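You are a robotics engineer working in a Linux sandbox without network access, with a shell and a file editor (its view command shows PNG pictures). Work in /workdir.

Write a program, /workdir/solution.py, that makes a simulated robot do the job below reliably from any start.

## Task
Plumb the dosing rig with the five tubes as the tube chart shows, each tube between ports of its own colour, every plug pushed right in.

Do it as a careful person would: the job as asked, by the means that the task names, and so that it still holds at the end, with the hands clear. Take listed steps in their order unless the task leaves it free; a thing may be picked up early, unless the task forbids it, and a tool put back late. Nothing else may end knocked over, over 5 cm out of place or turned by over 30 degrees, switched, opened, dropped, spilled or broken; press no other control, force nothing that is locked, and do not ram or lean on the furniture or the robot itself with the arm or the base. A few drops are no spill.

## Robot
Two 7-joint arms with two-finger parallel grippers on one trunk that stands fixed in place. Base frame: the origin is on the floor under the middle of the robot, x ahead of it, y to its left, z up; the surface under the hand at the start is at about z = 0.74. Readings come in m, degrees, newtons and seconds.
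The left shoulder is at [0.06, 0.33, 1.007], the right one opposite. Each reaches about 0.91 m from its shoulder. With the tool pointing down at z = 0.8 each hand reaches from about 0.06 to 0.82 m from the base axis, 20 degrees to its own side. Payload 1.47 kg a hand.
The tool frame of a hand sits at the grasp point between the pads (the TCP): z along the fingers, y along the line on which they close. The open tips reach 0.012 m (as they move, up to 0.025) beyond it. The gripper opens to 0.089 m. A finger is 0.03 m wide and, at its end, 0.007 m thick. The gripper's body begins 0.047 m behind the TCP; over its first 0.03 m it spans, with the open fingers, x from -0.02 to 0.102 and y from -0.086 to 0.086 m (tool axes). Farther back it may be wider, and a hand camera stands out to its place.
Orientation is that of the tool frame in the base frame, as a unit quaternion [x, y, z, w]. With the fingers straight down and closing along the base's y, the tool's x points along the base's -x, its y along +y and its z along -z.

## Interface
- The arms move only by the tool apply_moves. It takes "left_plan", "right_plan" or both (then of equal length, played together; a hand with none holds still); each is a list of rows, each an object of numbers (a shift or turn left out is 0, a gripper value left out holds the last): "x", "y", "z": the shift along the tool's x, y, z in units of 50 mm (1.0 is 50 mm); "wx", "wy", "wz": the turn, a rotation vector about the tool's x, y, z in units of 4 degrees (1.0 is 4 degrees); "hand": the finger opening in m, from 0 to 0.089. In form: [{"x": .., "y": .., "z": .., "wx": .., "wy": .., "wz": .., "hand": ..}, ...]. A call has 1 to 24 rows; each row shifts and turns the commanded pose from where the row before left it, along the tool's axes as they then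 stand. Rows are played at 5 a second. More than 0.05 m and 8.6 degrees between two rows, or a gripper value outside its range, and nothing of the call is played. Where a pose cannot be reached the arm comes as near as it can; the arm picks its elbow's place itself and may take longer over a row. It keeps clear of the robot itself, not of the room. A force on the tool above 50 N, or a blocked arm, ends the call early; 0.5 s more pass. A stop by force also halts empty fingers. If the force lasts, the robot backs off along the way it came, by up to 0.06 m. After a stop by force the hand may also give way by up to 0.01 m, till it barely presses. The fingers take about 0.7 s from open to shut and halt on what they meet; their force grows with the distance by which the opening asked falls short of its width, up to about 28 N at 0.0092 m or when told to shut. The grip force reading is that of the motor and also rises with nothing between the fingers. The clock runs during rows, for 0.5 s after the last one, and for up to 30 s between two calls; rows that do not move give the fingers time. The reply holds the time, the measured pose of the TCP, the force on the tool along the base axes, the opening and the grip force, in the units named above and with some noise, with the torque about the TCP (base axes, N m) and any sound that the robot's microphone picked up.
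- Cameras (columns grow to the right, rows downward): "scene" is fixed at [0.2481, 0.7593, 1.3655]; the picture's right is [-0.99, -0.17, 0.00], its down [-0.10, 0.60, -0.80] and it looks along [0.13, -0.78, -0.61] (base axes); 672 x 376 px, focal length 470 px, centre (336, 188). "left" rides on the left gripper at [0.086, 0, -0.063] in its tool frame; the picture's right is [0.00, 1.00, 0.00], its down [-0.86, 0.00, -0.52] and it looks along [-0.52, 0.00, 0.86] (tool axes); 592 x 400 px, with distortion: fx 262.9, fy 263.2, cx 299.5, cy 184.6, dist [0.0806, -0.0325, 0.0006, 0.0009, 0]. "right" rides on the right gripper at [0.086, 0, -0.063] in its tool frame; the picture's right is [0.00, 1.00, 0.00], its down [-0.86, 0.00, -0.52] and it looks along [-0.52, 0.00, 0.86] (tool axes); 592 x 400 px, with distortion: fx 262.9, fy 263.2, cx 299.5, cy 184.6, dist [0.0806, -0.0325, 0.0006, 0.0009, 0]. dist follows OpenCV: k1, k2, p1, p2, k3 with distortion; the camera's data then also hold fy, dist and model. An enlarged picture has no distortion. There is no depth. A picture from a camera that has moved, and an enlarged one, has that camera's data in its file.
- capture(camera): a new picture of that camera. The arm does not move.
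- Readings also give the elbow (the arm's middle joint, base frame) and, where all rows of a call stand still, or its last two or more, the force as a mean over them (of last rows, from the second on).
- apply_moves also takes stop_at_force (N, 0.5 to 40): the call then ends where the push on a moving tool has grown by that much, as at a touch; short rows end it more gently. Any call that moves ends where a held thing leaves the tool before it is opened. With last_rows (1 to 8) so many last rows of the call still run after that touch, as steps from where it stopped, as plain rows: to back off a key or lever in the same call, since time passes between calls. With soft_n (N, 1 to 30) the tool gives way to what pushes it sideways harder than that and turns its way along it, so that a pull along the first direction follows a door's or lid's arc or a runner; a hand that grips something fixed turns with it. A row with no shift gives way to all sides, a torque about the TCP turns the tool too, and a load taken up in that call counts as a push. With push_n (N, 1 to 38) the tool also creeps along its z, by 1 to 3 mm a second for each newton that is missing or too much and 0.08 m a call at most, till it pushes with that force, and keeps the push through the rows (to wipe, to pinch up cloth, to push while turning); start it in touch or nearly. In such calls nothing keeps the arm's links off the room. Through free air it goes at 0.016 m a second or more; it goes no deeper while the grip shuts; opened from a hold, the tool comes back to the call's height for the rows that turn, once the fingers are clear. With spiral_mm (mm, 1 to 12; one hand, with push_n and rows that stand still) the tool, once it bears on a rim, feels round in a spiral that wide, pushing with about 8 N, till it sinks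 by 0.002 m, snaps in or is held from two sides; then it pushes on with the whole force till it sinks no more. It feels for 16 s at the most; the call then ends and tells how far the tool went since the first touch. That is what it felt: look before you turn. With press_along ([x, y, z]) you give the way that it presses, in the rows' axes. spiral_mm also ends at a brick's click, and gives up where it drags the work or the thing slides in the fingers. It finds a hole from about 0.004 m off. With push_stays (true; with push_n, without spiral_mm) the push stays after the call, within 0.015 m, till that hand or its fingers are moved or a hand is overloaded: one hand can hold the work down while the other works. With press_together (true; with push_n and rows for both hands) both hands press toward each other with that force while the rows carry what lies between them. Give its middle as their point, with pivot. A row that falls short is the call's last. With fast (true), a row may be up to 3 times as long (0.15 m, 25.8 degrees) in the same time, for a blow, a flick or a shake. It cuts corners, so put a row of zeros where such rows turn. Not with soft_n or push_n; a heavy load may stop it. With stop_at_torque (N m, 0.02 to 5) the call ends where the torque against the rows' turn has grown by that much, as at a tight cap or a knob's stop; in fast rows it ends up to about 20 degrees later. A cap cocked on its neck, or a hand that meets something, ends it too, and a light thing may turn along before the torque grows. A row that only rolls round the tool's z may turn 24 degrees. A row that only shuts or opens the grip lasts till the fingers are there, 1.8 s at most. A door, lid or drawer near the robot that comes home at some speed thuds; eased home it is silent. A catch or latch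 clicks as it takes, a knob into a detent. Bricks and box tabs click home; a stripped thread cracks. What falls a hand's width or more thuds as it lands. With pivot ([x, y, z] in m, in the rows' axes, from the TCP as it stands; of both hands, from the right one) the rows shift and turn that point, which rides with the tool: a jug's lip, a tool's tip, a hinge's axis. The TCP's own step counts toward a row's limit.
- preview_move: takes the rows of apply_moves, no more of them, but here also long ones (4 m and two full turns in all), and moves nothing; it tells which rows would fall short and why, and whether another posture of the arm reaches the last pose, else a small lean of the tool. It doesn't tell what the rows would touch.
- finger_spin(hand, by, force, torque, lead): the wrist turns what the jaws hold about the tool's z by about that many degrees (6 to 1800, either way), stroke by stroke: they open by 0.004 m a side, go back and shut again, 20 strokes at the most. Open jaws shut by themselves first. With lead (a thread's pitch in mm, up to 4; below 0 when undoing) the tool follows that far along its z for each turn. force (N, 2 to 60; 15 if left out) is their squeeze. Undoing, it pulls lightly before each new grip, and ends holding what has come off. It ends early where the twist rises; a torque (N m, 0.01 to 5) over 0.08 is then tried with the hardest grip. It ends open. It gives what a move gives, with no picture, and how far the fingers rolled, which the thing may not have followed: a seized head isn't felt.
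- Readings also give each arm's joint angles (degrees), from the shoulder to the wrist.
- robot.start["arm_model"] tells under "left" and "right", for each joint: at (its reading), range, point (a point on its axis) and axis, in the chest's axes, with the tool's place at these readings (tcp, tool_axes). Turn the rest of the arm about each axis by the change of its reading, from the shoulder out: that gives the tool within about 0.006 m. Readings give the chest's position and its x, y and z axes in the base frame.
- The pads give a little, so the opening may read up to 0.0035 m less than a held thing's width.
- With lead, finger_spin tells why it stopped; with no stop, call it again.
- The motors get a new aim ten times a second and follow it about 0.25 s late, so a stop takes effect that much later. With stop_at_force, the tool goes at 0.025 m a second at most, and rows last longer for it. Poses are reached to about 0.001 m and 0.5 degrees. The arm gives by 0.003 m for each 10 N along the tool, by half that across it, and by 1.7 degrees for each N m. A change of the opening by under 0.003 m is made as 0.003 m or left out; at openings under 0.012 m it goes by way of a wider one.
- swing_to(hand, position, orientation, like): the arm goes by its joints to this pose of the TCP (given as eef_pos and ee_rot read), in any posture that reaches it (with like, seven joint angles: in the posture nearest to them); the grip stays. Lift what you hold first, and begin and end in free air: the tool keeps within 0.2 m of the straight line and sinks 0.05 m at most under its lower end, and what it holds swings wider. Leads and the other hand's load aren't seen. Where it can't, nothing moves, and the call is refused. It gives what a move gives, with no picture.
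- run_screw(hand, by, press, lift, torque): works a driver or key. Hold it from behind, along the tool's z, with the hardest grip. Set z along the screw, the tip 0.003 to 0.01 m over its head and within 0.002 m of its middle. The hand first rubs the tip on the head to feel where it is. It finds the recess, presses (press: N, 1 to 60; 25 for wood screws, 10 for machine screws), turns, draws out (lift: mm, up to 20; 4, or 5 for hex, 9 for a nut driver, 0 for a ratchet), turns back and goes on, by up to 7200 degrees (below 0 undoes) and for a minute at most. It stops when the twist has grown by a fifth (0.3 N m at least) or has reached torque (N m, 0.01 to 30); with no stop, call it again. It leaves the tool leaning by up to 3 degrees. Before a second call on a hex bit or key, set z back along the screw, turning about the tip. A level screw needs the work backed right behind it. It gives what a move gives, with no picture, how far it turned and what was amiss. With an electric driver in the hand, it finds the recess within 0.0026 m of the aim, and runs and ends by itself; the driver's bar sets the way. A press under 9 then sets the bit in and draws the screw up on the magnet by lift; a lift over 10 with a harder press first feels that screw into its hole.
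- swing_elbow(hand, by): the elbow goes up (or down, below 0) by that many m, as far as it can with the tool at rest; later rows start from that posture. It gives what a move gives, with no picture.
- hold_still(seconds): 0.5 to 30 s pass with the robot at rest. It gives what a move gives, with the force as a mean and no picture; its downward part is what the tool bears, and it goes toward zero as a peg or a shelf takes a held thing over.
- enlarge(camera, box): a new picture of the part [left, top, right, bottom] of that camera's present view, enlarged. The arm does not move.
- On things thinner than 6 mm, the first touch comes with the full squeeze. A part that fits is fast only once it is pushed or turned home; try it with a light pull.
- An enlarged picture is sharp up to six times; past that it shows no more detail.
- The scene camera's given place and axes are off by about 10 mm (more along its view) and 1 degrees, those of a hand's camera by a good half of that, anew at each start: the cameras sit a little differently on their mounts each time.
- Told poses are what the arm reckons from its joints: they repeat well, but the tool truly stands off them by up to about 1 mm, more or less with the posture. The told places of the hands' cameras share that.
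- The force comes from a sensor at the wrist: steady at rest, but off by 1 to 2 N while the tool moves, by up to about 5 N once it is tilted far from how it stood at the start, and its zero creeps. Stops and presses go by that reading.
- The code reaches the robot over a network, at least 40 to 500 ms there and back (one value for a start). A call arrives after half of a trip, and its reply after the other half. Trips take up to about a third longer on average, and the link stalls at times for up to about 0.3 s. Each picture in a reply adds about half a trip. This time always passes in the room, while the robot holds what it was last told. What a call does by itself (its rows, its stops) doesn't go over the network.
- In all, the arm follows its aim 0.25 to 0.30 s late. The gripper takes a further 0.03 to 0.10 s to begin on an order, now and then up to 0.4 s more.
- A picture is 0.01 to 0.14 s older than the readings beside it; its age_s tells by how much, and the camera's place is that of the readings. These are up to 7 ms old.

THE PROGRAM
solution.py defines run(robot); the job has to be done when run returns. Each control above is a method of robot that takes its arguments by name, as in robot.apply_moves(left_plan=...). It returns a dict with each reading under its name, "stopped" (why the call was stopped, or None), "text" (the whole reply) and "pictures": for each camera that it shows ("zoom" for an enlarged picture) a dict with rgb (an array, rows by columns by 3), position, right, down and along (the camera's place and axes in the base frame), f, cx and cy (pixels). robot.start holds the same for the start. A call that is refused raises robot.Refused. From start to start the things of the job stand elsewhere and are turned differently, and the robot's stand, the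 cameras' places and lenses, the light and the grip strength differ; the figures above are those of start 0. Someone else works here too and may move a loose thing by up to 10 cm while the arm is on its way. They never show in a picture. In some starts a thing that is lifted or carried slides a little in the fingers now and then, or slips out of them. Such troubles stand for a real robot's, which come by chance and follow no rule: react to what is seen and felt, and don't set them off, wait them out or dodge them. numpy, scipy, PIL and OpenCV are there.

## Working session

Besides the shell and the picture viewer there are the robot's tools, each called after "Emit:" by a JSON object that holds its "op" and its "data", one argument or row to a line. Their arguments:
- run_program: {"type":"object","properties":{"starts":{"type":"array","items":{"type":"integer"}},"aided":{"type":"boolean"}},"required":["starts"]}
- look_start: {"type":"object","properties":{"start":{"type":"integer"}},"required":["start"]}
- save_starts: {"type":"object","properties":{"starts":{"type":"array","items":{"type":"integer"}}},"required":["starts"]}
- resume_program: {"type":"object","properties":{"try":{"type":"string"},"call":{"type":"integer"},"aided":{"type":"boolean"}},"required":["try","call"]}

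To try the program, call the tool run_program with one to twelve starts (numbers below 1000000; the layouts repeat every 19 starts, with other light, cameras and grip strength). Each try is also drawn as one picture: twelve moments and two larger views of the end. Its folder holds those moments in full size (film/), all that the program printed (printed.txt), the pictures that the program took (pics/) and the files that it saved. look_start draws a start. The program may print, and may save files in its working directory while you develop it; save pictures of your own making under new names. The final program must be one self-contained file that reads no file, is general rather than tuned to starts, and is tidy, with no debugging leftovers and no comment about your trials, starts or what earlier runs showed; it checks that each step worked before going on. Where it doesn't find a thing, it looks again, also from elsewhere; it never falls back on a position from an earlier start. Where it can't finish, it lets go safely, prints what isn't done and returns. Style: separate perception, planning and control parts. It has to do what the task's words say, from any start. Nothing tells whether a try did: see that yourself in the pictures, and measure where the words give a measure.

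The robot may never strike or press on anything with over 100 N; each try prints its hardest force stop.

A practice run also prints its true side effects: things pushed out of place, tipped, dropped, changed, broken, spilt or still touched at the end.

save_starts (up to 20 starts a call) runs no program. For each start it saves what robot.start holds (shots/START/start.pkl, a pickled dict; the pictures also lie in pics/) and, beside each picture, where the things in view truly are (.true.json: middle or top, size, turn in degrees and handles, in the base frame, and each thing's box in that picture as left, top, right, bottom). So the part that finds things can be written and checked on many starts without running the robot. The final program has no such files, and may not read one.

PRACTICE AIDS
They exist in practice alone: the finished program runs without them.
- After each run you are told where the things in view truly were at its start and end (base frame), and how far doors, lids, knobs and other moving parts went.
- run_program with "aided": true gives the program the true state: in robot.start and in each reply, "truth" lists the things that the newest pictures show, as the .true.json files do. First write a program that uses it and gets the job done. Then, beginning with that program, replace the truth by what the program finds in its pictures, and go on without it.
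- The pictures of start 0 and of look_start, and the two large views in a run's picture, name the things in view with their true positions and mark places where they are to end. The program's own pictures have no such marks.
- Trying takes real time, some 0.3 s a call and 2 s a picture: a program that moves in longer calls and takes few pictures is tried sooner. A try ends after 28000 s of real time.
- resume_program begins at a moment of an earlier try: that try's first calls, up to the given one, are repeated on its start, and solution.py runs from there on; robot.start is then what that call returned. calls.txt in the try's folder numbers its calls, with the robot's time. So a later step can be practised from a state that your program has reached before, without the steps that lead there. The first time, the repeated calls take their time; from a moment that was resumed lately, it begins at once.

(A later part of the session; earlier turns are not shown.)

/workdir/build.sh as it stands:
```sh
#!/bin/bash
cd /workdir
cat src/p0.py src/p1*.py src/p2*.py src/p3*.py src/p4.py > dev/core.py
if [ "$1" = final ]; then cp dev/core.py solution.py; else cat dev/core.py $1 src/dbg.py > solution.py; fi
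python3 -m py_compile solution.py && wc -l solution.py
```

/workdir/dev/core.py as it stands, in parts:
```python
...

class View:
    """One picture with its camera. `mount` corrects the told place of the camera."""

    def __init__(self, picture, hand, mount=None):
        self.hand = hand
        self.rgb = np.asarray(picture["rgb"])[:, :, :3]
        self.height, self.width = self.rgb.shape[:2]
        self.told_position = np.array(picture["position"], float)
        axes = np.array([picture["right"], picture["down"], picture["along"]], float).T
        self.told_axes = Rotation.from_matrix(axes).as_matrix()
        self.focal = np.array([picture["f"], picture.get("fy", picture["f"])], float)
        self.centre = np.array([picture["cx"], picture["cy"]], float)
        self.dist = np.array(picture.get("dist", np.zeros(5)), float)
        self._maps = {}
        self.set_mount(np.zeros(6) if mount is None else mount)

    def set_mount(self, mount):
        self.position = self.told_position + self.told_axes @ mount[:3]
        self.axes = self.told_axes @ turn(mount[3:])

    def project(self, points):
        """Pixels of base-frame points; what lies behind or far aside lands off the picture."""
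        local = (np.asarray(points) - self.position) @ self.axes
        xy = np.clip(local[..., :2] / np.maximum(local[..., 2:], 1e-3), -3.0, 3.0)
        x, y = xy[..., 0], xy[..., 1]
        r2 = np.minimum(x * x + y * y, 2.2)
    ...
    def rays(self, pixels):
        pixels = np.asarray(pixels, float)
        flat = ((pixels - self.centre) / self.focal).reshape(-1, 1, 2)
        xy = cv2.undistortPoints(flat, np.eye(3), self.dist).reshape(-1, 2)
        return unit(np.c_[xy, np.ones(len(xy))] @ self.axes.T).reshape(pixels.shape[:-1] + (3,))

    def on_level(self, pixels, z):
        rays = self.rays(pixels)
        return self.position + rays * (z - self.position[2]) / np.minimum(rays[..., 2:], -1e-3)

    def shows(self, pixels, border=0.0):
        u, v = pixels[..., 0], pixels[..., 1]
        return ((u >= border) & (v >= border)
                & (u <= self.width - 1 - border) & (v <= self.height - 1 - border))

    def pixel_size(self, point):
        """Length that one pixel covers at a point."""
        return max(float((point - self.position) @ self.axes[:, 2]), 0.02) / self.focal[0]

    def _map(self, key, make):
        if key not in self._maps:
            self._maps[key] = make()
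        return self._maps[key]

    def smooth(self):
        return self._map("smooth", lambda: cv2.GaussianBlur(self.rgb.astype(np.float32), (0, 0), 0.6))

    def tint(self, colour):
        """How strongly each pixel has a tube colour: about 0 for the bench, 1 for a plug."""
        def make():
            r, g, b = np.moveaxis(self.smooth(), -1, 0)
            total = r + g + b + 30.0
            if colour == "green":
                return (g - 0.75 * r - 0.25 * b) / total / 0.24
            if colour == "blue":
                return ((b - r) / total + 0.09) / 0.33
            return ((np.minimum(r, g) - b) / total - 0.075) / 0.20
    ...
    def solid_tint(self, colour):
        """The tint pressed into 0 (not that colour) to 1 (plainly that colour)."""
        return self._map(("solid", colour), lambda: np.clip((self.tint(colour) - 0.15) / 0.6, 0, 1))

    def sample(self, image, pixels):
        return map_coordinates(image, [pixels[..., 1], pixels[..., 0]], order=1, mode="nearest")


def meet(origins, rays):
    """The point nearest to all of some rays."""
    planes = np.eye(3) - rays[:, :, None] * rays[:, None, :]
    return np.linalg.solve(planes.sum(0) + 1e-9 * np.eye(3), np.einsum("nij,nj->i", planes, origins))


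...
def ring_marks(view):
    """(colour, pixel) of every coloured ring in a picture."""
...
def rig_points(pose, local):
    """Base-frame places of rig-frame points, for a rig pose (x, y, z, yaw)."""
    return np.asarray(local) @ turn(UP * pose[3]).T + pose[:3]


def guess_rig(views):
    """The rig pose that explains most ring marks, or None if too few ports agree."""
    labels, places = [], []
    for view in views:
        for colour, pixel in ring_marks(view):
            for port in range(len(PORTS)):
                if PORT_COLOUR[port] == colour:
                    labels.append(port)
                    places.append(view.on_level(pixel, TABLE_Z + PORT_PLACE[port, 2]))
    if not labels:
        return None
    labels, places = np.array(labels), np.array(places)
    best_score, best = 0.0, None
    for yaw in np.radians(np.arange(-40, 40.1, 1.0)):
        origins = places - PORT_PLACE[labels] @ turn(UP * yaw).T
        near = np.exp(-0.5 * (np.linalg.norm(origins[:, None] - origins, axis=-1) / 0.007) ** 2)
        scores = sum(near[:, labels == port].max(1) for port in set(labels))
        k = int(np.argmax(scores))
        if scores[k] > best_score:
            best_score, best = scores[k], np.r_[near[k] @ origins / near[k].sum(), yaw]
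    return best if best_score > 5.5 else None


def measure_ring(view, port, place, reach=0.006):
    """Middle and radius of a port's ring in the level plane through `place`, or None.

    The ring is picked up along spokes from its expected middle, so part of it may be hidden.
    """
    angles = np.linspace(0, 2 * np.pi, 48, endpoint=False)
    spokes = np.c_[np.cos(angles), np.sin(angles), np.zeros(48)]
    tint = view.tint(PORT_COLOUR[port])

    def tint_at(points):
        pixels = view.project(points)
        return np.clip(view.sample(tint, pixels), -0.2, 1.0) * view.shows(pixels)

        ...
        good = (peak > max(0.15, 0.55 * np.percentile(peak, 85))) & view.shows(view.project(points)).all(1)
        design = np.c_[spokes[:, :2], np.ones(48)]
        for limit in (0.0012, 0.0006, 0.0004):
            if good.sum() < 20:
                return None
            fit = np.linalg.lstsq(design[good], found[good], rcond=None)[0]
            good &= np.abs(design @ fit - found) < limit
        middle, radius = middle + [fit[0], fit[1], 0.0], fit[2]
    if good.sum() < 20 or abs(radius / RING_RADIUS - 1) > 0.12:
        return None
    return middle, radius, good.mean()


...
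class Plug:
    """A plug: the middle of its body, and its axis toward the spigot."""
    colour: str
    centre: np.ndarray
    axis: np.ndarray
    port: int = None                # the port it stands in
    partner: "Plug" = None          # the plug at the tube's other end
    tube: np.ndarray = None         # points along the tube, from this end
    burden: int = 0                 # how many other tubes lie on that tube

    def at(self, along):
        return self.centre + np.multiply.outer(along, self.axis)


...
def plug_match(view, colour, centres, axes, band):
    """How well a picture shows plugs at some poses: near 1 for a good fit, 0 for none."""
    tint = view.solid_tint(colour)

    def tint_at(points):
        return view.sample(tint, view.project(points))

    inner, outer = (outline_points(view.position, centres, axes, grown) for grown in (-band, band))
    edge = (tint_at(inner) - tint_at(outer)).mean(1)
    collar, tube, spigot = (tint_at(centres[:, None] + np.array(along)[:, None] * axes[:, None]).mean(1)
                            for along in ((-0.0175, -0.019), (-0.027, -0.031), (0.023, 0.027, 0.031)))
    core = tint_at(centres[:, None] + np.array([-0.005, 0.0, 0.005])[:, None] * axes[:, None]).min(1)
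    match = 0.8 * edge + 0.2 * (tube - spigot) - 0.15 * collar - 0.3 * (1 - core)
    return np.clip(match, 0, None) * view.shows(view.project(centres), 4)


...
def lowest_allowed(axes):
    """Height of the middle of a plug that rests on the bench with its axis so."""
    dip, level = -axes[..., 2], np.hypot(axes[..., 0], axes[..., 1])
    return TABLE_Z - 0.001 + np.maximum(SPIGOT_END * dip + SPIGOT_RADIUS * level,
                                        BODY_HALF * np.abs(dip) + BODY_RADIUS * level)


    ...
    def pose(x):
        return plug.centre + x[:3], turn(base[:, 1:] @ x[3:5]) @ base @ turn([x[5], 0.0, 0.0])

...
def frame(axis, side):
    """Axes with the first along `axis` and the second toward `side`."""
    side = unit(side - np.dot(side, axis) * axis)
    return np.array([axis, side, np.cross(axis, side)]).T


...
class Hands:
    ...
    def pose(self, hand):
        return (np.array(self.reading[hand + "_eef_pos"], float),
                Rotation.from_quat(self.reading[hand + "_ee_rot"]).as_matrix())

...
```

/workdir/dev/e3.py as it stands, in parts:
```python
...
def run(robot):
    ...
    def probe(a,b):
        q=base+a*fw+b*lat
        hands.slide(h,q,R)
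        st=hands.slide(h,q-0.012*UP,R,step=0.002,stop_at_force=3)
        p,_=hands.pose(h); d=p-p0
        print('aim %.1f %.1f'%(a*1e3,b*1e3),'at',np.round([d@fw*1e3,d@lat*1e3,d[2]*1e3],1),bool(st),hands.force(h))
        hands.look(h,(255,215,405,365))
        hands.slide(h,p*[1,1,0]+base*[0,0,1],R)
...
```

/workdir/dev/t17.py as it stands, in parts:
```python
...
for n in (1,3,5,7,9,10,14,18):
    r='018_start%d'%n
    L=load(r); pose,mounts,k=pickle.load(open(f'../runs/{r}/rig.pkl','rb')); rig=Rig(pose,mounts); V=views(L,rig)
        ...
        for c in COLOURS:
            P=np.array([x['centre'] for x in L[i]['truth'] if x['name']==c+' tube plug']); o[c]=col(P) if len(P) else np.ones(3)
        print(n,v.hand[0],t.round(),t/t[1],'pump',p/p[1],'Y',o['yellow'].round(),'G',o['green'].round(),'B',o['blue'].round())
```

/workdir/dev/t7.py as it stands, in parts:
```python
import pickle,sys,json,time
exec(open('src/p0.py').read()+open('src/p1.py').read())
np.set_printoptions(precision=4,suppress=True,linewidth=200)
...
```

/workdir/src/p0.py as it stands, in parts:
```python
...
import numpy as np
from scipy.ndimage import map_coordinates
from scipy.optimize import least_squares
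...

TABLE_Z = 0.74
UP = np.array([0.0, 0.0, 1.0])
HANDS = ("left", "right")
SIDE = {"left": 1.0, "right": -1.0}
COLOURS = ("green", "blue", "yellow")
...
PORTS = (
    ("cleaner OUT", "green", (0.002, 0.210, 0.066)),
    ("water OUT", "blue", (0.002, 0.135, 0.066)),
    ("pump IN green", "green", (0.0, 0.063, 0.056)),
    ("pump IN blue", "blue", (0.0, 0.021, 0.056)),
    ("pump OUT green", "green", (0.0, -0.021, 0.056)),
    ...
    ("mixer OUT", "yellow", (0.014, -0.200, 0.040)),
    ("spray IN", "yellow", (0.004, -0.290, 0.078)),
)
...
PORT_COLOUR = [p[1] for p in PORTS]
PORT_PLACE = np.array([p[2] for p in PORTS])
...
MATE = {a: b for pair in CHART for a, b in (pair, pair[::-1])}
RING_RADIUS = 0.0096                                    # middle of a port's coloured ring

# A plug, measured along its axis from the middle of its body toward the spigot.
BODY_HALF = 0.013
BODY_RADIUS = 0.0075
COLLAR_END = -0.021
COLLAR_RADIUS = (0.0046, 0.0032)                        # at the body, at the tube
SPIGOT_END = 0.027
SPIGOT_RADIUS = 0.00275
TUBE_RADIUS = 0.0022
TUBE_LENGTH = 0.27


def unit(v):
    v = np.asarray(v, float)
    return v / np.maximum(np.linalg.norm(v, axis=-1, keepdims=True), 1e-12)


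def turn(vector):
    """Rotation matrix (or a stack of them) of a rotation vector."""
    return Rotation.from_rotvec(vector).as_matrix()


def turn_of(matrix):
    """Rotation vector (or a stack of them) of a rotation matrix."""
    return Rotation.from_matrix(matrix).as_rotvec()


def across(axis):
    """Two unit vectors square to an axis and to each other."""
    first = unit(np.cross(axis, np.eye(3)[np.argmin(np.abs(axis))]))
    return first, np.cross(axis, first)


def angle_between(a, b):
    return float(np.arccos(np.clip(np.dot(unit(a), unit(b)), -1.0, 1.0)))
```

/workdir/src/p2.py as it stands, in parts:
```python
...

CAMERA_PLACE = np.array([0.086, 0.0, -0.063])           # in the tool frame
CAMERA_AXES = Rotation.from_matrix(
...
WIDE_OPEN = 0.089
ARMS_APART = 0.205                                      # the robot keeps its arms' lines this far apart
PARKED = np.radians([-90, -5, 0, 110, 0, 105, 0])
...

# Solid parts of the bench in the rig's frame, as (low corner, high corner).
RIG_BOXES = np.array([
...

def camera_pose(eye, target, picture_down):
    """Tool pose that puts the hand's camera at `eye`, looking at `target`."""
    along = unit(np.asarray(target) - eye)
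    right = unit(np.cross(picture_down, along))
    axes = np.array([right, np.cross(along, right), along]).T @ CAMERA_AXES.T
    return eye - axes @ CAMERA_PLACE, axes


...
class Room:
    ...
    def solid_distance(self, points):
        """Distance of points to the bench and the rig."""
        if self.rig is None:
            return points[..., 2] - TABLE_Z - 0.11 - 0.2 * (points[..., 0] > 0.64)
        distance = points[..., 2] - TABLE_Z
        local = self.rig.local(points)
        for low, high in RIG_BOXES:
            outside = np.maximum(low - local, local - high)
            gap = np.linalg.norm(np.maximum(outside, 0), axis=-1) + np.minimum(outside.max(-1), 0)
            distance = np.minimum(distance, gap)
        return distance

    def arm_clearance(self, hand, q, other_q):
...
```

```bash
cd /workdir; mkdir -p old; cp -r src old/src_a; python3 - <<'EOF'
s=open('src/p0.py').read()
s=s.replace('(0.004, -0.290, 0.078)','(0.006, -0.290, 0.080)')
s=s.replace('''TABLE_Z = 0.74
''','''TABLE_Z = 0.74
BENCH_COLOUR = np.array([1.13, 1.0, 0.77])              # red, green and blue under neutral light
''')
s=s.replace('''TUBE_LENGTH = 0.27

''','''TUBE_LENGTH = 0.27

# A hand, in its tool frame.
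CAMERA_PLACE = np.array([0.086, 0.0, -0.063])
CAMERA_AXES = Rotation.from_matrix(
    np.array([[0.0, 1.0, 0.0], [-0.857, 0.0, -0.515], [-0.515, 0.0, 0.857]]).T).as_matrix()
FINGER_TIP = 0.0255                                     # reach of nearly shut fingers past the TCP
FINGER_HALF = 0.015
WIDE_OPEN = 0.089


def finger_outline(opening):
    """Points on the skin of the two fingers, from the tips backward."""
    tip = FINGER_TIP - 0.0135 * (opening / WIDE_OPEN) ** 3
    sections = ((0.0, 0.007), (0.008, 0.007), (0.016, 0.007), (0.017, 0.013), (0.028, 0.014),
                (0.040, 0.016), (0.050, 0.022), (0.060, 0.033))
    return np.array([(x, side * (opening / 2 + y), tip - back)
                     for (back, thick), side in itertools.product(sections, (-1, 1))
                     for x, y in itertools.product(np.linspace(-FINGER_HALF, FINGER_HALF, 5), (0.0, thick))])


def body_outline(opening):
    """Points on the skin of the gripper's body and its camera."""
    knuckle = 0.064 + 0.022 * opening / WIDE_OPEN
    sections = ((-0.047, 0.017, knuckle - 0.010), (-0.060, 0.019, knuckle), (-0.078, 0.024, 0.060),
                (-0.100, 0.033, 0.052), (-0.125, 0.038, 0.044), (-0.150, 0.040, 0.040))
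    points = [(sx * x, sy * y, z) for z, x, y in sections for sx in (-1, 0, 1) for sy in np.linspace(-1, 1, 9)]
    points += itertools.product((-0.056,), (-0.017, 0.0, 0.017), (-0.080, -0.099, -0.118))
    points += itertools.product((0.078, 0.096, 0.115), (-0.022, 0.0, 0.022), (-0.052, -0.072, -0.092))
    return np.array(points + [(0.04, 0.0, -0.11), (0.06, 0.0, -0.095)])


def hand_outline(opening):
    return np.vstack([finger_outline(opening), body_outline(opening)])

''')
s=s.replace('''RING_RADIUS = 0.0096                                    # middle of a port's coloured ring
''','''RING_RADIUS = 0.0096                                    # middle of a port's coloured ring

# Solid parts of the bench in the rig's frame, as (low corner, high corner).
RIG_BOXES = np.array([
    ((-0.028, 0.174, 0.0), (0.048, 0.246, 0.066)),      # cleaner
    ((-0.028, 0.103, 0.0), (0.048, 0.167, 0.066)),      # water
    ((-0.036, 0.100, 0.0), (0.052, 0.250, 0.006)),      # their trays
    ((-0.032, -0.086, 0.0), (0.068, 0.086, 0.056)),     # pump
    ((0.023, -0.062, 0.0), (0.062, 0.062, 0.066)),      # its knobs
    ((-0.018, -0.219, 0.0), (0.044, -0.101, 0.040)),    # mixer
    ((-0.012, -0.308, 0.0), (0.062, -0.272, 0.080)),    # spray head and post
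    ((-0.024, -0.334, 0.0), (0.056, -0.246, 0.012)),    # spray tray
    ((0.090, -1.0, 0.0), (0.9, 1.0, 0.10)),             # the charts, leaning back
    ((0.130, -1.0, 0.0), (0.9, 1.0, 0.20)),
    ((0.170, -1.0, 0.0), (0.9, 1.0, 0.32)),
    ((-0.28, 0.355, 0.0), (0.2, 1.0, 0.025)),           # other work at both sides
    ((-0.07, 0.38, 0.0), (0.2, 1.0, 0.10)),
    ((-0.28, 0.52, 0.0), (0.2, 1.0, 0.10)),
    ((-0.28, -1.0, 0.0), (0.2, -0.46, 0.04)),
    ((-0.28, -1.0, 0.0), (0.2, -0.59, 0.10)),
])
BENCH_EDGE = -0.275                                     # x of the bench's front edge
''')
open('src/p0.py','w').write(s)

s=open('src/p1.py').read()
a=s.index('class View:'); b=s.index('    def set_mount')
s=s[:a]+'''class View:
    """One picture of a hand's camera. `gains` balance its colours, `mount` corrects its told place."""

    def __init__(self, picture, hand, opening, gains=1.0, mount=np.zeros(6)):
        self.hand, self.opening = hand, opening
        self.rgb = np.asarray(picture["rgb"])[:, :, :3]
        self.gains = np.float32(gains)
        self.height, self.width = self.rgb.shape[:2]
        self.told_position = np.array(picture["position"], float)
        axes = np.array([picture["right"], picture["down"], picture["along"]], float).T
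        self.told_axes = Rotation.from_matrix(axes).as_matrix()
        self.focal = np.array([picture["f"], picture.get("fy", picture["f"])], float)
        self.centre = np.array([picture["cx"], picture["cy"]], float)
        self.dist = np.array(picture.get("dist", np.zeros(5)), float)
        self._maps = {}
        self.set_mount(mount)

'''+s[b:]
s=s.replace('''    def set_mount(self, mount):
''','''    def set_mount(self, mount):
        self.mount = mount
''')
s=s.replace('''    def smooth(self):
        return self._map("smooth", lambda: cv2.GaussianBlur(self.rgb.astype(np.float32), (0, 0), 0.6))

''','')
s=s.replace("np.moveaxis(self.smooth(), -1, 0)","np.moveaxis(cv2.GaussianBlur(self.rgb * self.gains, (0, 0), 0.6), -1, 0)")
s=s.replace('''    def sample(self, image, pixels):
        return map_coordinates(image, [pixels[..., 1], pixels[..., 0]], order=1, mode="nearest")
''','''    def unhidden(self):
        """1 where the picture shows the room, 0 where it shows the hand's own fingers."""
        def make():
            fingers = finger_outline(self.opening)
            pixels = self.project(self.told_position + (fingers - CAMERA_PLACE) @ CAMERA_AXES @ self.told_axes.T)
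            mask = np.ones(self.rgb.shape[:2], np.float32)
            for side in (fingers[:, 1] < 0, fingers[:, 1] > 0):
                cv2.fillConvexPoly(mask, cv2.convexHull(np.int32(pixels[side])), 0.0)
            return cv2.erode(mask, np.ones((5, 5)))
        return self._map("unhidden", make)

    @staticmethod
    def sample(image, pixels):
        """Values of a map at pixels; 0 off the picture."""
        return map_coordinates(image, [pixels[..., 1], pixels[..., 0]], order=1)


def colour_gains(view):
    """Gains that give the bench, which fills much of a first picture, its usual colour."""
    bench = np.array([(x, y, TABLE_Z) for x in np.arange(0.30, 0.50, 0.01) for y in np.arange(-0.4, 0.4, 0.01)])
    pixels = view.project(bench)
    columns, rows = np.int32(pixels[view.sample(view.unhidden(), pixels) > 0.99]).T
    colours = view.rgb[rows, columns] + 0.5
    ratios = colours / colours[:, 1:2]
    likely = (np.abs(np.log(ratios / BENCH_COLOUR)) < 0.22).all(1) & (colours[:, 1] > 50) & (colours[:, 0] < 250)
    return BENCH_COLOUR / np.median(ratios[likely], axis=0) if likely.sum() > 50 else np.ones(3)
''')
s=s.replace("return np.clip(view.sample(tint, pixels), -0.2, 1.0) * view.shows(pixels)","return np.clip(view.sample(tint, pixels), -0.2, 1.0)").replace('''        pixels = view.project(points)
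        return np.clip(view.sample(tint, pixels), -0.2, 1.0)''','''        return np.clip(view.sample(tint, view.project(points)), -0.2, 1.0)''')
open('src/p1.py','w').write(s)

s=open('src/p2.py').read()
a=s.index('CAMERA_PLACE = '); b=s.index('ARMS_APART')
s=s[:a]+s[b:]
a=s.index('# Solid parts of the bench'); b=s.index('def camera_pose')
s=s[:a]+'\n'+s[b:]
s=s.replace('''        distance = points[..., 2] - TABLE_Z
        local = self.rig.local(points)
        for low, high in RIG_BOXES:
            outside = np.maximum(low - local, local - high)
            gap = np.linalg.norm(np.maximum(outside, 0), axis=-1) + np.minimum(outside.max(-1), 0)
            distance = np.minimum(distance, gap)
        return distance
''','''        return np.minimum(points[..., 2] - TABLE_Z, self.rig.distance(points))
''')
open('src/p2.py','w').write(s)
EOF
cat > src/p1b.py <<'EOF'


@dataclass
class Rig:
    """Where the rig stands, and the camera mount corrections found along with it."""
    pose: np.ndarray
    mounts: dict

    def place(self, local):
        return rig_points(self.pose, local)

    def local(self, points):
        return (np.asarray(points) - self.pose[:3]) @ turn(UP * self.pose[3])

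    def direction(self, local):
        return turn(UP * self.pose[3]) @ np.asarray(local, float)

    def port(self, port):
        return self.place(PORT_PLACE[port])

    def distance(self, points, boxes=RIG_BOXES):
        """Distance of points to the solid parts on the bench; below 0 inside them."""
        local = self.local(points)[..., None, :]
        outside = np.maximum(boxes[:, 0] - local, local - boxes[:, 1])
        return (np.linalg.norm(np.maximum(outside, 0), axis=-1) + np.minimum(outside.max(-1), 0)).min(-1)


def ring_sightings(view, pose, reach):
    """(port, pixel) of the rings that a picture shows near where a rig pose puts them."""
    sightings = []
    for port, place in enumerate(rig_points(pose, PORT_PLACE)):
        if view.shows(view.project(place)) and unit(view.position - place)[2] > 0.45:
            middle = measure_ring(view, port, place, reach)
            if middle is not None:
                sightings.append((port, view.project(middle)))
    return sightings


def calibrate(views):
    """Fit the rig's pose and both camera mounts to the rings in some pictures, or return None.

    The arm stands a little off its told pose in every posture, so each picture also gets a
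    small correction of its own, which it keeps.
    """
    guesses = [guess_rig(view) for view in views]
    known = [guess for guess in guesses if guess is not None]
    if not known:
        return None
    seen = [[] if guess is None else ring_sightings(view, guess, 0.008) for view, guess in zip(views, guesses)]
    spread = np.r_[0.01, 0.01, 0.01, np.tile([0.005] * 3 + [0.008] * 3, 2),
                   np.tile([0.0008] * 3 + [0.003] * 3, len(views))]

    def unpack(x):
        values = x * spread
        mounts = dict(zip(HANDS, values[3:15].reshape(2, 6)))
        for view, own in zip(views, values[15:].reshape(-1, 6)):
            view.set_mount(mounts[view.hand] + own)
        return Rig(np.array([values[0], values[1], TABLE_Z, values[2]]), mounts)

    def misfit(x):
        places = unpack(x).place(PORT_PLACE)
        errors = np.concatenate([(view.project(places[[port for port, _ in found]]) - [pixel for _, pixel in found]).ravel()
                                 for view, found in zip(views, seen) if found]) / 0.25
        return np.r_[x[3:], errors / (1 + (errors / 3) ** 2) ** 0.25]

    x = np.r_[np.median(known, axis=0)[[0, 1, 3]] / spread[:3], np.zeros(len(spread) - 3)]
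    for _ in range(2):
        if sum(map(len, seen)) < 8:
            return None
        x = least_squares(misfit, x, max_nfev=12).x
        seen = [ring_sightings(view, unpack(x).pose, 0.003) for view in views]
    if sum(map(len, seen)) < 8 or np.median(np.abs(misfit(x)[len(x) - 3:])) > 2.0:
        return None
    return unpack(x)
EOF
python3 - <<'EOF'
s=open('/workdir/src/p1.py').read()
a=s.index('def guess_rig'); b=s.index('    if not labels:')
s=s[:a]+'''def guess_rig(view):
    """The rig pose that explains most ring marks in a picture, or None if too few ports agree."""
    labels, places = [], []
    for (colour, pixel), port in itertools.product(ring_marks(view), range(len(PORTS))):
        if PORT_COLOUR[port] == colour:
            labels.append(port)
            places.append(view.on_level(pixel, TABLE_Z + PORT_PLACE[port, 2]))
'''+s[b:]
s=s.replace('''"""Middle and radius of a port's ring in the level plane''','''"""Middle of a port's ring in the level plane''')
s=s.replace('''    if good.sum() < 20 or abs(radius / RING_RADIUS - 1) > 0.12:
        return None
    return middle, radius, good.mean()
''','''    return middle if good.sum() >= 20 and abs(radius / RING_RADIUS - 1) < 0.12 else None
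''')
open('/workdir/src/p1.py','w').write(s)
EOF
cat > src/p1c.py <<'EOF'


# ---------------------------------------------------------------------------- plugs

@dataclass(eq=False)
class Plug:
    """A plug: the middle of its body, and its axis toward the spigot."""
    colour: str
    centre: np.ndarray
    axis: np.ndarray
    match: float = 0.0              # how well the pictures show it, up to 1
    port: int = None                # the port it stands in
    partner: "Plug" = None          # the plug at the tube's other end
    tube: np.ndarray = None         # points along the tube, from this end
    covered: np.ndarray = None      # for each of them, whether something lies on it

    def at(self, along):
        return self.centre + np.multiply.outer(along, self.axis)


def contour_table():
    """Where a plug's colour ends, as seen from one side. Each row holds a point (along, radius,
    angle from the eye's side), the way out of the colour (along, radially), and the range of
    cosines between the axis and the way to the eye in which that edge shows."""
    rows = []
    rim, body = BODY_HALF - 0.0003, BODY_RADIUS - 0.0002
    for side in (-1, 1):
        rows += [(along, body, side * np.pi / 2, 0, 1, -1, 1) for along in np.linspace(-0.010, 0.010, 4)]
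        for angle, end in itertools.product(side * np.array([0.45, 0.8, 1.15]), (-1, 1)):
            rows.append((end * rim, body - 0.0003, angle, 0.7 * end, 0.7, *sorted((0, -end))))
            rows.append((end * rim, body - 0.0003, np.pi - angle, 0.7 * end, 0.7, *sorted((0, end))))
        rows += [(-BODY_HALF, COLLAR_RADIUS[0], side * angle, -0.7, -0.7, -1, -0.2) for angle in (0.3, 0.9)]
        rows += [(-BODY_HALF - back, COLLAR_RADIUS[0] - 0.175 * back, side * np.pi / 2, 0, -1, -1, -0.65)
                 for back in (0.0015, 0.0035)]
        rows.append((COLLAR_END, TUBE_RADIUS, side * 0.3, 0.7, 0.7, -1, 0.3))
    return np.array(rows).T


CONTOUR = contour_table()


def plug_match(view, colour, centres, axes, band):
    """How well a picture shows plugs at some poses: near 1 for a good fit, 0 for none."""
    def tint_at(points):
        return view.sample(view.solid_tint(colour), view.project(points))

    along, radius, angle, out_along, out_radially, low, high = CONTOUR
    sight = unit(view.position - centres)
    lateral = unit(np.cross(axes, sight))
    radial = np.sin(angle)[:, None] * lateral[:, None] + np.cos(angle)[:, None] * np.cross(lateral, axes)[:, None]
    cosine = np.sum(axes * sight, 1, keepdims=True)
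    shown = (cosine >= low) & (cosine <= high)
    pixels, outward = (view.project(centres[:, None] + (along + d * out_along)[:, None] * axes[:, None]
                                    + (radius + d * out_radially)[:, None] * radial) for d in (0.0, band))
    step = outward - pixels
    contrast = sum(np.sign(-d) * view.sample(view.solid_tint(colour), pixels + d * step) for d in (-1, -0.4, 0.4, 1))
    edge = 0.5 * (contrast * shown).sum(1) / shown.sum(1)

    line = tint_at(centres[:, None] + np.array([-0.031, -0.027, -0.019, -0.0175, -0.005, 0.0, 0.005, 0.023, 0.027,
                                                0.031])[:, None] * axes[:, None])
    side_on = np.clip(2.5 * (0.9 - np.abs(cosine[:, 0])), 0, 1)
    ends = 0.2 * (line[:, :2].mean(1) - line[:, 7:].mean(1)) - 0.15 * line[:, 2:4].mean(1)
    return np.clip((1 - 0.15 * side_on) * edge + side_on * ends - 0.3 * (1 - line[:, 4:7].min(1)), 0, None)


def witnesses(views, point):
    """Those of some survey pictures that have a point in free view."""
    return [view for view in views if view.shows(view.project(point), 8)
            and view.sample(view.unhidden(), view.project(point[None]))[0] > 0.99]


def lowest_allowed(axes):
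    """Height of the middle of a plug that rests on the bench with its axis so."""
    dip, level = -axes[..., 2], np.hypot(axes[..., 0], axes[..., 1])
    return TABLE_Z + np.maximum(SPIGOT_END * dip + SPIGOT_RADIUS * level,
                                BODY_HALF * np.abs(dip) + BODY_RADIUS * level)


def search_plug(views, plug, spread, trust=0.004, rounds=10, count=120):
    """The pose near a guess that fits some pictures best.

    Each row of `spread` is a way in which the guess may be off: a shift and a change of the
    axis. `trust` is the match that it costs to be off by one such row.
    """
    random = np.random.default_rng(0)
    mean, shape = np.zeros(len(spread)), np.eye(len(spread))
    finest = [max(0.0004, 1.3 * view.pixel_size(plug.centre)) for view in views]
    for step in range(rounds):
        x = mean + random.normal(size=(count, len(spread))) @ shape
        centres, axes = plug.centre + x @ spread[:, :3], unit(plug.axis + x @ spread[:, 3:])
        band = 0.0025 * 0.72 ** step
        match = np.mean([plug_match(view, plug.colour, centres, axes, max(band, least))
                         for view, least in zip(views, finest)], 0)
        sunk = np.clip(lowest_allowed(axes) - 0.0005 - centres[:, 2], 0, 0.01) * (centres[:, 2] > TABLE_Z)
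        best = np.argsort(trust * (x * x).sum(1) + 30 * sunk - match)[:count // 8]
        shape = np.linalg.cholesky(0.8 * np.cov(x[best].T) + 0.2 * shape.T @ shape).T
        mean = x[best].mean(0)
    return Plug(plug.colour, plug.centre + mean @ spread[:, :3], unit(plug.axis + mean @ spread[:, 3:]),
                float(match[best].mean()))


def pose_spread(shifts, tilts):
    """A spread for search_plug, from rows of shifts and rows of changes of the axis."""
    return block_diag(np.array(shifts), np.array(tilts))


def body_marks(view, colour):
    """Pixels in the middle of coloured patches that are as thick as a plug's body."""
    mask = cv2.morphologyEx(np.uint8(view.tint(colour) > 0.45), cv2.MORPH_CLOSE, np.ones((2, 2)))
    depth = cv2.GaussianBlur(cv2.distanceTransform(mask, cv2.DIST_L2, 5), (0, 0), 1.5)
    rows, columns = np.nonzero((depth >= cv2.dilate(depth, np.ones((7, 7)))) & (depth > 1.8))
    marks = []
    for pixel, half_width in zip(np.c_[columns, rows], depth[rows, columns]):
        if 0.0032 < half_width * view.pixel_size(view.on_level(pixel, TABLE_Z)) < 0.014:
            marks.append(pixel)
    return np.array(marks, float).reshape(-1, 2)


def plug_candidates(views, colour, rig):
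    """Places where two pictures agree on a plug's body, or one shows it on the bench."""
    marks = [body_marks(view, colour) for view in views]
    places, lines = [], []
    for view, pixels in zip(views, marks):
        for pixel in pixels:
            lines.append((view, view.rays(pixel)))
            places.append(view.on_level(pixel, TABLE_Z + BODY_RADIUS))
    crossings = []
    for (first, ray), (second, other) in itertools.combinations(lines, 2):
        gap = abs(unit(np.cross(ray, other)) @ (first.position - second.position))
        if first is not second and gap < 0.005:
            crossings.append(meet(np.array([first.position, second.position]), np.array([ray, other])))
    kept = []
    for place in crossings + places:
        x, y, z = rig.local(place)
        if (-0.34 < x < 0.12 and -0.6 < y < 0.5 and z < 0.16 and (z > 0.0 or x < BENCH_EDGE and z > -0.08)
                and rig.distance(place, RIG_BOXES[:8]) > 0.002
                and all(np.linalg.norm(place - other) > 0.005 for other in kept)):
            kept.append(place)
    return kept


DIRECTIONS = np.array([(np.cos(dip) * np.cos(a), np.cos(dip) * np.sin(a), -np.sin(dip))
                       for dip, count in zip(np.radians([-20, 0, 20, 40, 60, 80]), (12, 24, 20, 16, 12, 4))
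                       for a in np.arange(count) * 2 * np.pi / count])


def find_loose_plugs(views, colour, rig, known, most):
    """Up to `most` plugs of a colour, apart from some known ones."""
    guesses = []
    for place in plug_candidates(views, colour, rig):
        seen = witnesses(views, place)
        if seen and all(np.linalg.norm(place - plug.centre) > 0.012 for plug in known):
            centres = np.tile(place, (len(DIRECTIONS), 1))
            match = np.mean([plug_match(view, colour, centres, DIRECTIONS, 0.003) for view in seen], 0)
            guesses.append(Plug(colour, place, DIRECTIONS[np.argmax(match)], match.max()))
    found = []
    for guess in sorted(guesses, key=lambda plug: -plug.match)[:30]:
        if guess.match > 0.15 and all(np.linalg.norm(guess.centre - plug.centre) > 0.012 or plug.match < 0.55
                                      for plug in found):
            seen = witnesses(views, guess.centre)
            shifts = np.diag([0.003, 0.003, 0.003 if len(seen) > 1 else 0.0005])
            tries = [search_plug(seen, Plug(colour, guess.centre, sense * guess.axis),
                                 pose_spread(shifts, 0.25 * np.array(across(guess.axis))), rounds=7, count=64)
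                     for sense in (1, -1)]
            found.append(max(tries, key=lambda plug: plug.match))
            found[-1].match *= 1.0 if len(seen) > 1 else 0.7
    plugs = []
    for plug in sorted(found, key=lambda plug: -plug.match):
        if plug.match > 0.35 and all(np.linalg.norm(plug.centre - other.centre) > 0.0135 for other in known + plugs):
            plugs.append(plug)
    return plugs[:most]


def plug_in_port(views, rig, port):
    """The plug as it stands in a port, at the height that fits best; its match is low if none does."""
    centres = rig.port(port) + np.multiply.outer(BODY_HALF + np.arange(-0.003, 0.015, 0.001), UP)
    seen = witnesses(views, centres[3])
    if not seen:
        return Plug(PORT_COLOUR[port], centres[3], -UP, 0.0, port)
    axes = np.tile(-UP, (len(centres), 1))
    match = np.mean([plug_match(view, PORT_COLOUR[port], centres, axes, max(0.001, 1.5 * view.pixel_size(centres[0])))
                     for view in seen], 0)
    return Plug(PORT_COLOUR[port], centres[np.argmax(match)], -UP, float(match.max()), port)


# ---------------------------------------------------------------------------- tubes

TRACE_STEP = 0.006


def tube_evidence(view, colour):
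    """Per pixel: above 0 on a tube of a colour, most along its middle; 0 if hidden; else below."""
    own = view.solid_tint(colour)
    other = np.max([view.solid_tint(c) for c in COLOURS if c != colour], 0)
    middle = cv2.GaussianBlur(own, (0, 0), 1.0) + 0.5 * cv2.GaussianBlur(own, (0, 0), 2.5)
    return (np.minimum(middle, 1.0) - 0.5 * (1 - other)) * view.unhidden()


def trace_tube(evidence, first, last, rig, width=140):
    """The likeliest course of a tube between two plugs and its mean score; a beam search."""
    random = np.random.default_rng(0)
    steps = round(TUBE_LENGTH / TRACE_STEP)
    paths, headings, scores = first.at([COLLAR_END])[None], -first.axis[None], np.zeros(1)
    goal = last.at(COLLAR_END)
    best_score, best = -np.inf, None
    for step in range(1, steps + 2):
        parents = np.repeat(np.arange(len(paths)), max(8, 8 * width // len(paths)))
        wobble = random.normal(size=(len(parents), 3)) * random.choice([0.08, 0.25], (len(parents), 1))
        points = paths[parents, -1] + TRACE_STEP * unit(headings[parents] + wobble)
        on_bench = rig.local(points)[:, 0] > BENCH_EDGE
        points[on_bench, 2] = np.maximum(points[on_bench, 2], TABLE_Z + TUBE_RADIUS)
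        heading = unit(points - paths[parents, -1])
        gain = sum(view.sample(image, view.project(points)) for view, image in evidence) / 3
        score = scores[parents] + gain - 4.0 * np.sum((heading - headings[parents]) ** 2, 1)
        distance = np.linalg.norm(points - goal, axis=1)
        if step >= steps - 1:
            final = (score - (distance / 0.004) ** 2 - 3.0 * np.sum((heading - last.axis) ** 2, 1)) / step
            k = int(np.argmax(final))
            if final[k] > best_score:
                best_score, best = final[k], np.vstack([paths[parents[k]], points[k]])
        late = np.clip(distance - (steps + 1 - step) * TRACE_STEP, 0, None)
        order = np.argsort((late / 0.003) ** 2 - score)
        cells = np.round(points[order] / 0.0015).astype(np.int64) @ [1 << 40, 1 << 20, 1]
        keep = order[np.sort(np.unique(cells, return_index=True)[1])[:width]]
        paths = np.concatenate([paths[parents[keep]], points[keep, None]], 1)
        headings, scores = heading[keep], score[keep]
    return best, float(best_score)


def link_plugs(views, plugs, rig):
    """Trace the tubes between plugs of one colour and pair the plugs by them."""
    evidence = [(view, tube_evidence(view, plugs[0].colour)) for view in views]
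    links = []
    for first, last in itertools.combinations(plugs, 2):
        if np.linalg.norm(first.at(COLLAR_END) - last.at(COLLAR_END)) < TUBE_LENGTH + 0.01:
            links.append((first, last, *trace_tube(evidence, first, last, rig)))
    choices = [[link] for link in links]
    choices += [pair for pair in itertools.combinations(links, 2) if len({*pair[0][:2], *pair[1][:2]}) == 4]
    for first, last, tube, score in max(choices, key=lambda c: sum(link[3] for link in c), default=[]):
        if score > 0.0:
            first.partner, first.tube = last, tube
            last.partner, last.tube = first, tube[::-1]
            first.score = last.score = score
    return links


def mark_covers(views, plugs):
    """Note where something of another colour lies on each tube."""
    for plug in plugs:
        if plug.tube is not None:
            votes = 0.0
            for view in views:
                pixels = view.project(plug.tube)
                tints = {c: view.sample(view.solid_tint(c), pixels) for c in COLOURS}
                own = tints.pop(plug.colour)
                votes = votes + np.max(list(tints.values()), 0) - own
            plug.covered = votes > 0.0


def survey_plugs(views, rig):
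    """Every plug that some survey pictures show, with its tube."""
    plugs = []
    for colour in COLOURS:
        ports = [port for port in range(len(PORTS)) if PORT_COLOUR[port] == colour]
        found = [plug for plug in (plug_in_port(views, rig, port) for port in ports) if plug.match > 0.3]
        found += find_loose_plugs(views, colour, rig, found, len(ports) - len(found))
        if found:
            link_plugs(views, found, rig)
        plugs += found
    mark_covers(views, plugs)
    return plugs
EOF
sed -i 's/^from scipy.ndimage import map_coordinates/from scipy.linalg import block_diag\nfrom scipy.ndimage import map_coordinates/' src/p0.py
./build.sh final
cat > dev/ld.py <<'EOF'
import sys,pickle,numpy as np,cv2,json,glob,time,os
sys.path.insert(0,'/workdir/dev')
import core
from core import *
np.set_printoptions(precision=4,suppress=True,linewidth=220)
def load(run):
    L=pickle.load(open(f'/workdir/runs/{run}/log.pkl','rb'))
    for e in L: e['pic']['rgb']=cv2.imdecode(e['pic']['rgb'],1)
    return L
def start_of(n): return pickle.load(open(f'/workdir/shots/{n}/start.pkl','rb'))
def gains_of(n):
    st=start_of(n); return {h:colour_gains(View(st['pictures'][h],h,0.0887)) for h in HANDS}
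def view(e,gains=None,rig=None):
    h=e['cam']
    return View(e['pic'],h,e['read'][h+'_opening'],e['gains'] if 'gains' in e else gains[h] if gains else 1.0,e['mount'] if 'mount' in e else rig.mounts[h] if rig else np.zeros(6))
def views(L,gains=None,rig=None): return [view(e,gains,rig) for e in L]
def big(v,S=2): return cv2.resize(v.rgb[:,:,::-1],None,fx=S,fy=S,interpolation=cv2.INTER_CUBIC)
def px(v,P,S): return np.round((v.project(P)+0.5)*S-0.5).astype(np.int32)
def draw_plug(v,p,img=None,S=2,col=(255,0,255)):
    if img is None: img=big(v,S)
    along,radius,angle,_,_,lo,hi=CONTOUR
    sight=unit(v.position-p.centre); lat=unit(np.cross(p.axis,sight)); c=p.axis@sight
    P=p.centre+along[:,None]*p.axis+radius[:,None]*(np.sin(angle)[:,None]*lat+np.cos(angle)[:,None]*np.cross(lat,p.axis))
    for u in px(v,P[(c>=lo)&(c<=hi)],S): cv2.circle(img,tuple(u.tolist()),1,col,-1)
    cv2.circle(img,tuple(px(v,p.at(SPIGOT_END),S).tolist()),2,(0,0,255),-1)
    if p.tube is not None:
        for k,u in enumerate(px(v,p.tube,S)): cv2.circle(img,tuple(u.tolist()),1,(0,0,255) if p.covered is not None and p.covered[k] else (255,255,255),-1)
    return img
def tool(e):
    h=e['cam']; return np.array(e['read'][h+'_eef_pos']),Rotation.from_quat(e['read'][h+'_ee_rot']).as_matrix()
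EOF
cat > dev/t18.py <<'EOF'
from ld import *
for n in map(int,sys.argv[1:]):
    r='018_start%d'%n; L=load(r); G=gains_of(n); V=views(L,G); t=time.time()
    if not os.path.exists(f'c{n}.pkl'):
        rig=calibrate(V); pickle.dump((rig,[v.mount for v in V]),open(f'c{n}.pkl','wb'))
    rig,M=pickle.load(open(f'c{n}.pkl','rb'))
    for v,m in zip(V,M): v.set_mount(m)
    t1=time.time(); P=survey_plugs(V[-4:],rig); t2=time.time()
    print(n,G['left'].round(2),G['right'].round(2),rig.pose,'%.1f %.1f'%(t1-t,t2-t1),len(P))
    tr=max([e['truth'] for e in L[-4:]],key=lambda t:sum('tube' in x['name'] for x in t))
    for p in P:
        T=[np.array(x['centre']) for e in L[-4:] for x in e['truth'] if x['name']==p.colour+' tube plug']
        d=min(T,key=lambda c:np.linalg.norm(c-p.centre))-p.centre
        print('  ',p.colour[:4],rig.local(p.centre).round(3),p.axis.round(2),'m%.2f'%p.match,'along %.1f'%(d@p.axis*1e3),((d-(d@p.axis)*p.axis)*1e3).round(1),p.port,P.index(p.partner) if p.partner else None,'%.2f'%getattr(p,'score',0),len(p.tube) if p.partner else 0,p.covered.sum() if p.partner else 0)
    ims=[]
    for v in V[-4:]:
        im=big(v,1.5)
        for p in P: draw_plug(v,p,im,1.5)
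        im[cv2.resize(v.unhidden(),None,fx=1.5,fy=1.5)<0.5,2]=120
        ims.append(im)
    cv2.imwrite('v.png',np.vstack([np.hstack(ims[:2]),np.hstack(ims[2:])]))
EOF
cd dev; python3 t18.py 3 1
```

```text
1229 solution.py
3 [0.98 1.   1.06] [0.99 1.   1.04] [0.6282 0.046  0.74   0.0012] 3.5 2.3 10
   gree [-0.231 -0.09   0.007] [ 0.03 -1.    0.01] m0.64 along 3.8 [-0.5 -0.  -0.3] None 2 0.40 46 0
   gree [-0.177 -0.02   0.008] [-0.14 -0.99  0.06] m0.63 along 3.7 [ 0.1 -0.1 -1.1] None 3 0.38 46 0
   gree [-0.249  0.219  0.007] [-0.05  1.    0.03] m0.58 along 1.7 [-0.1  0.  -0.5] None 0 0.40 46 0
   gree [-0.139  0.286  0.008] [ 0.13  0.99 -0.01] m0.57 along 2.6 [ 0.4 -0.1 -0.7] None 1 0.38 46 0
   blue [-0.112 -0.048  0.008] [-0.06  1.    0.03] m0.67 along 1.8 [-0.4 -0.  -0.8] None 7 0.49 46 0
   blue [-0.195  0.1    0.008] [0.09 1.   0.03] m0.63 along 1.9 [-0.3  0.  -0.6] None 6 0.45 46 0
   blue [-0.229 -0.206  0.008] [-0.09 -0.99  0.08] m0.61 along 3.6 [-0.6 -0.1 -1.7] None 5 0.45 46 0
   blue [-0.1   -0.355  0.008] [ 0.04 -1.   -0.  ] m0.46 along 3.4 [-0.6 -0.  -0.6] None 4 0.49 46 0
   yell [-0.079 -0.044  0.008] [-0.03 -1.    0.04] m0.64 along 3.9 [ 0.1 -0.1 -1.3] None 9 0.54 47 0
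   yell [-0.076  0.265  0.007] [0.02 1.   0.  ] m0.60 along 1.4 [-0.   0.  -0.3] None 8 0.54 47 0
1 [0.95 1.   1.05] [0.95 1.   1.09] [ 0.5277 -0.0554  0.74   -0.0019] 2.5 2.3 10
   gree [-0.247 -0.125  0.01 ] [-0.12 -0.98  0.13] m0.60 along 2.8 [ 0.1 -0.3 -2.1] None 1 0.21 46 4
   gree [-0.214  0.182  0.007] [0.1  0.99 0.  ] m0.57 along 2.9 [-0.  -0.   0.9] None 0 0.21 46 4
   gree [-0.139  0.24   0.007] [0.17 0.99 0.01] m0.55 along 2.8 [ 0.1 -0.  -0.3] None 3 0.37 46 0
   gree [-0.193 -0.063  0.008] [-0.29 -0.96 -0.03] m0.51 along 2.6 [ 0.2 -0.  -0.3] None 2 0.37 46 0
   blue [-0.105  0.008  0.009] [0.3  0.95 0.09] m0.60 along 3.6 [ 0.7 -0.  -1.9] None 7 0.37 46 0
   blue [-0.07  -0.204  0.008] [ 0.4  -0.92  0.03] m0.58 along 2.6 [0.8 0.4 0.1] None 6 0.41 46 4
   blue [-0.211  0.07   0.008] [-0.47  0.88  0.05] m0.55 along 2.1 [ 0.5  0.3 -1.4] None 5 0.41 46 4
   blue [-0.178 -0.291  0.008] [-0.14 -0.99  0.01] m0.51 along 2.8 [ 1.5 -0.2 -0.9] None 4 0.37 46 0
   yell [-0.106  0.115  0.008] [0.43 0.9  0.05] m0.59 along 3.2 [-0.3  0.2 -1.4] None 9 0.56 46 0
   yell [-0.212 -0.173  0.008] [-0.28 -0.96  0.01] m0.55 along 2.8 [ 0.5 -0.2 -0.8] None 8 0.56 46 0
```

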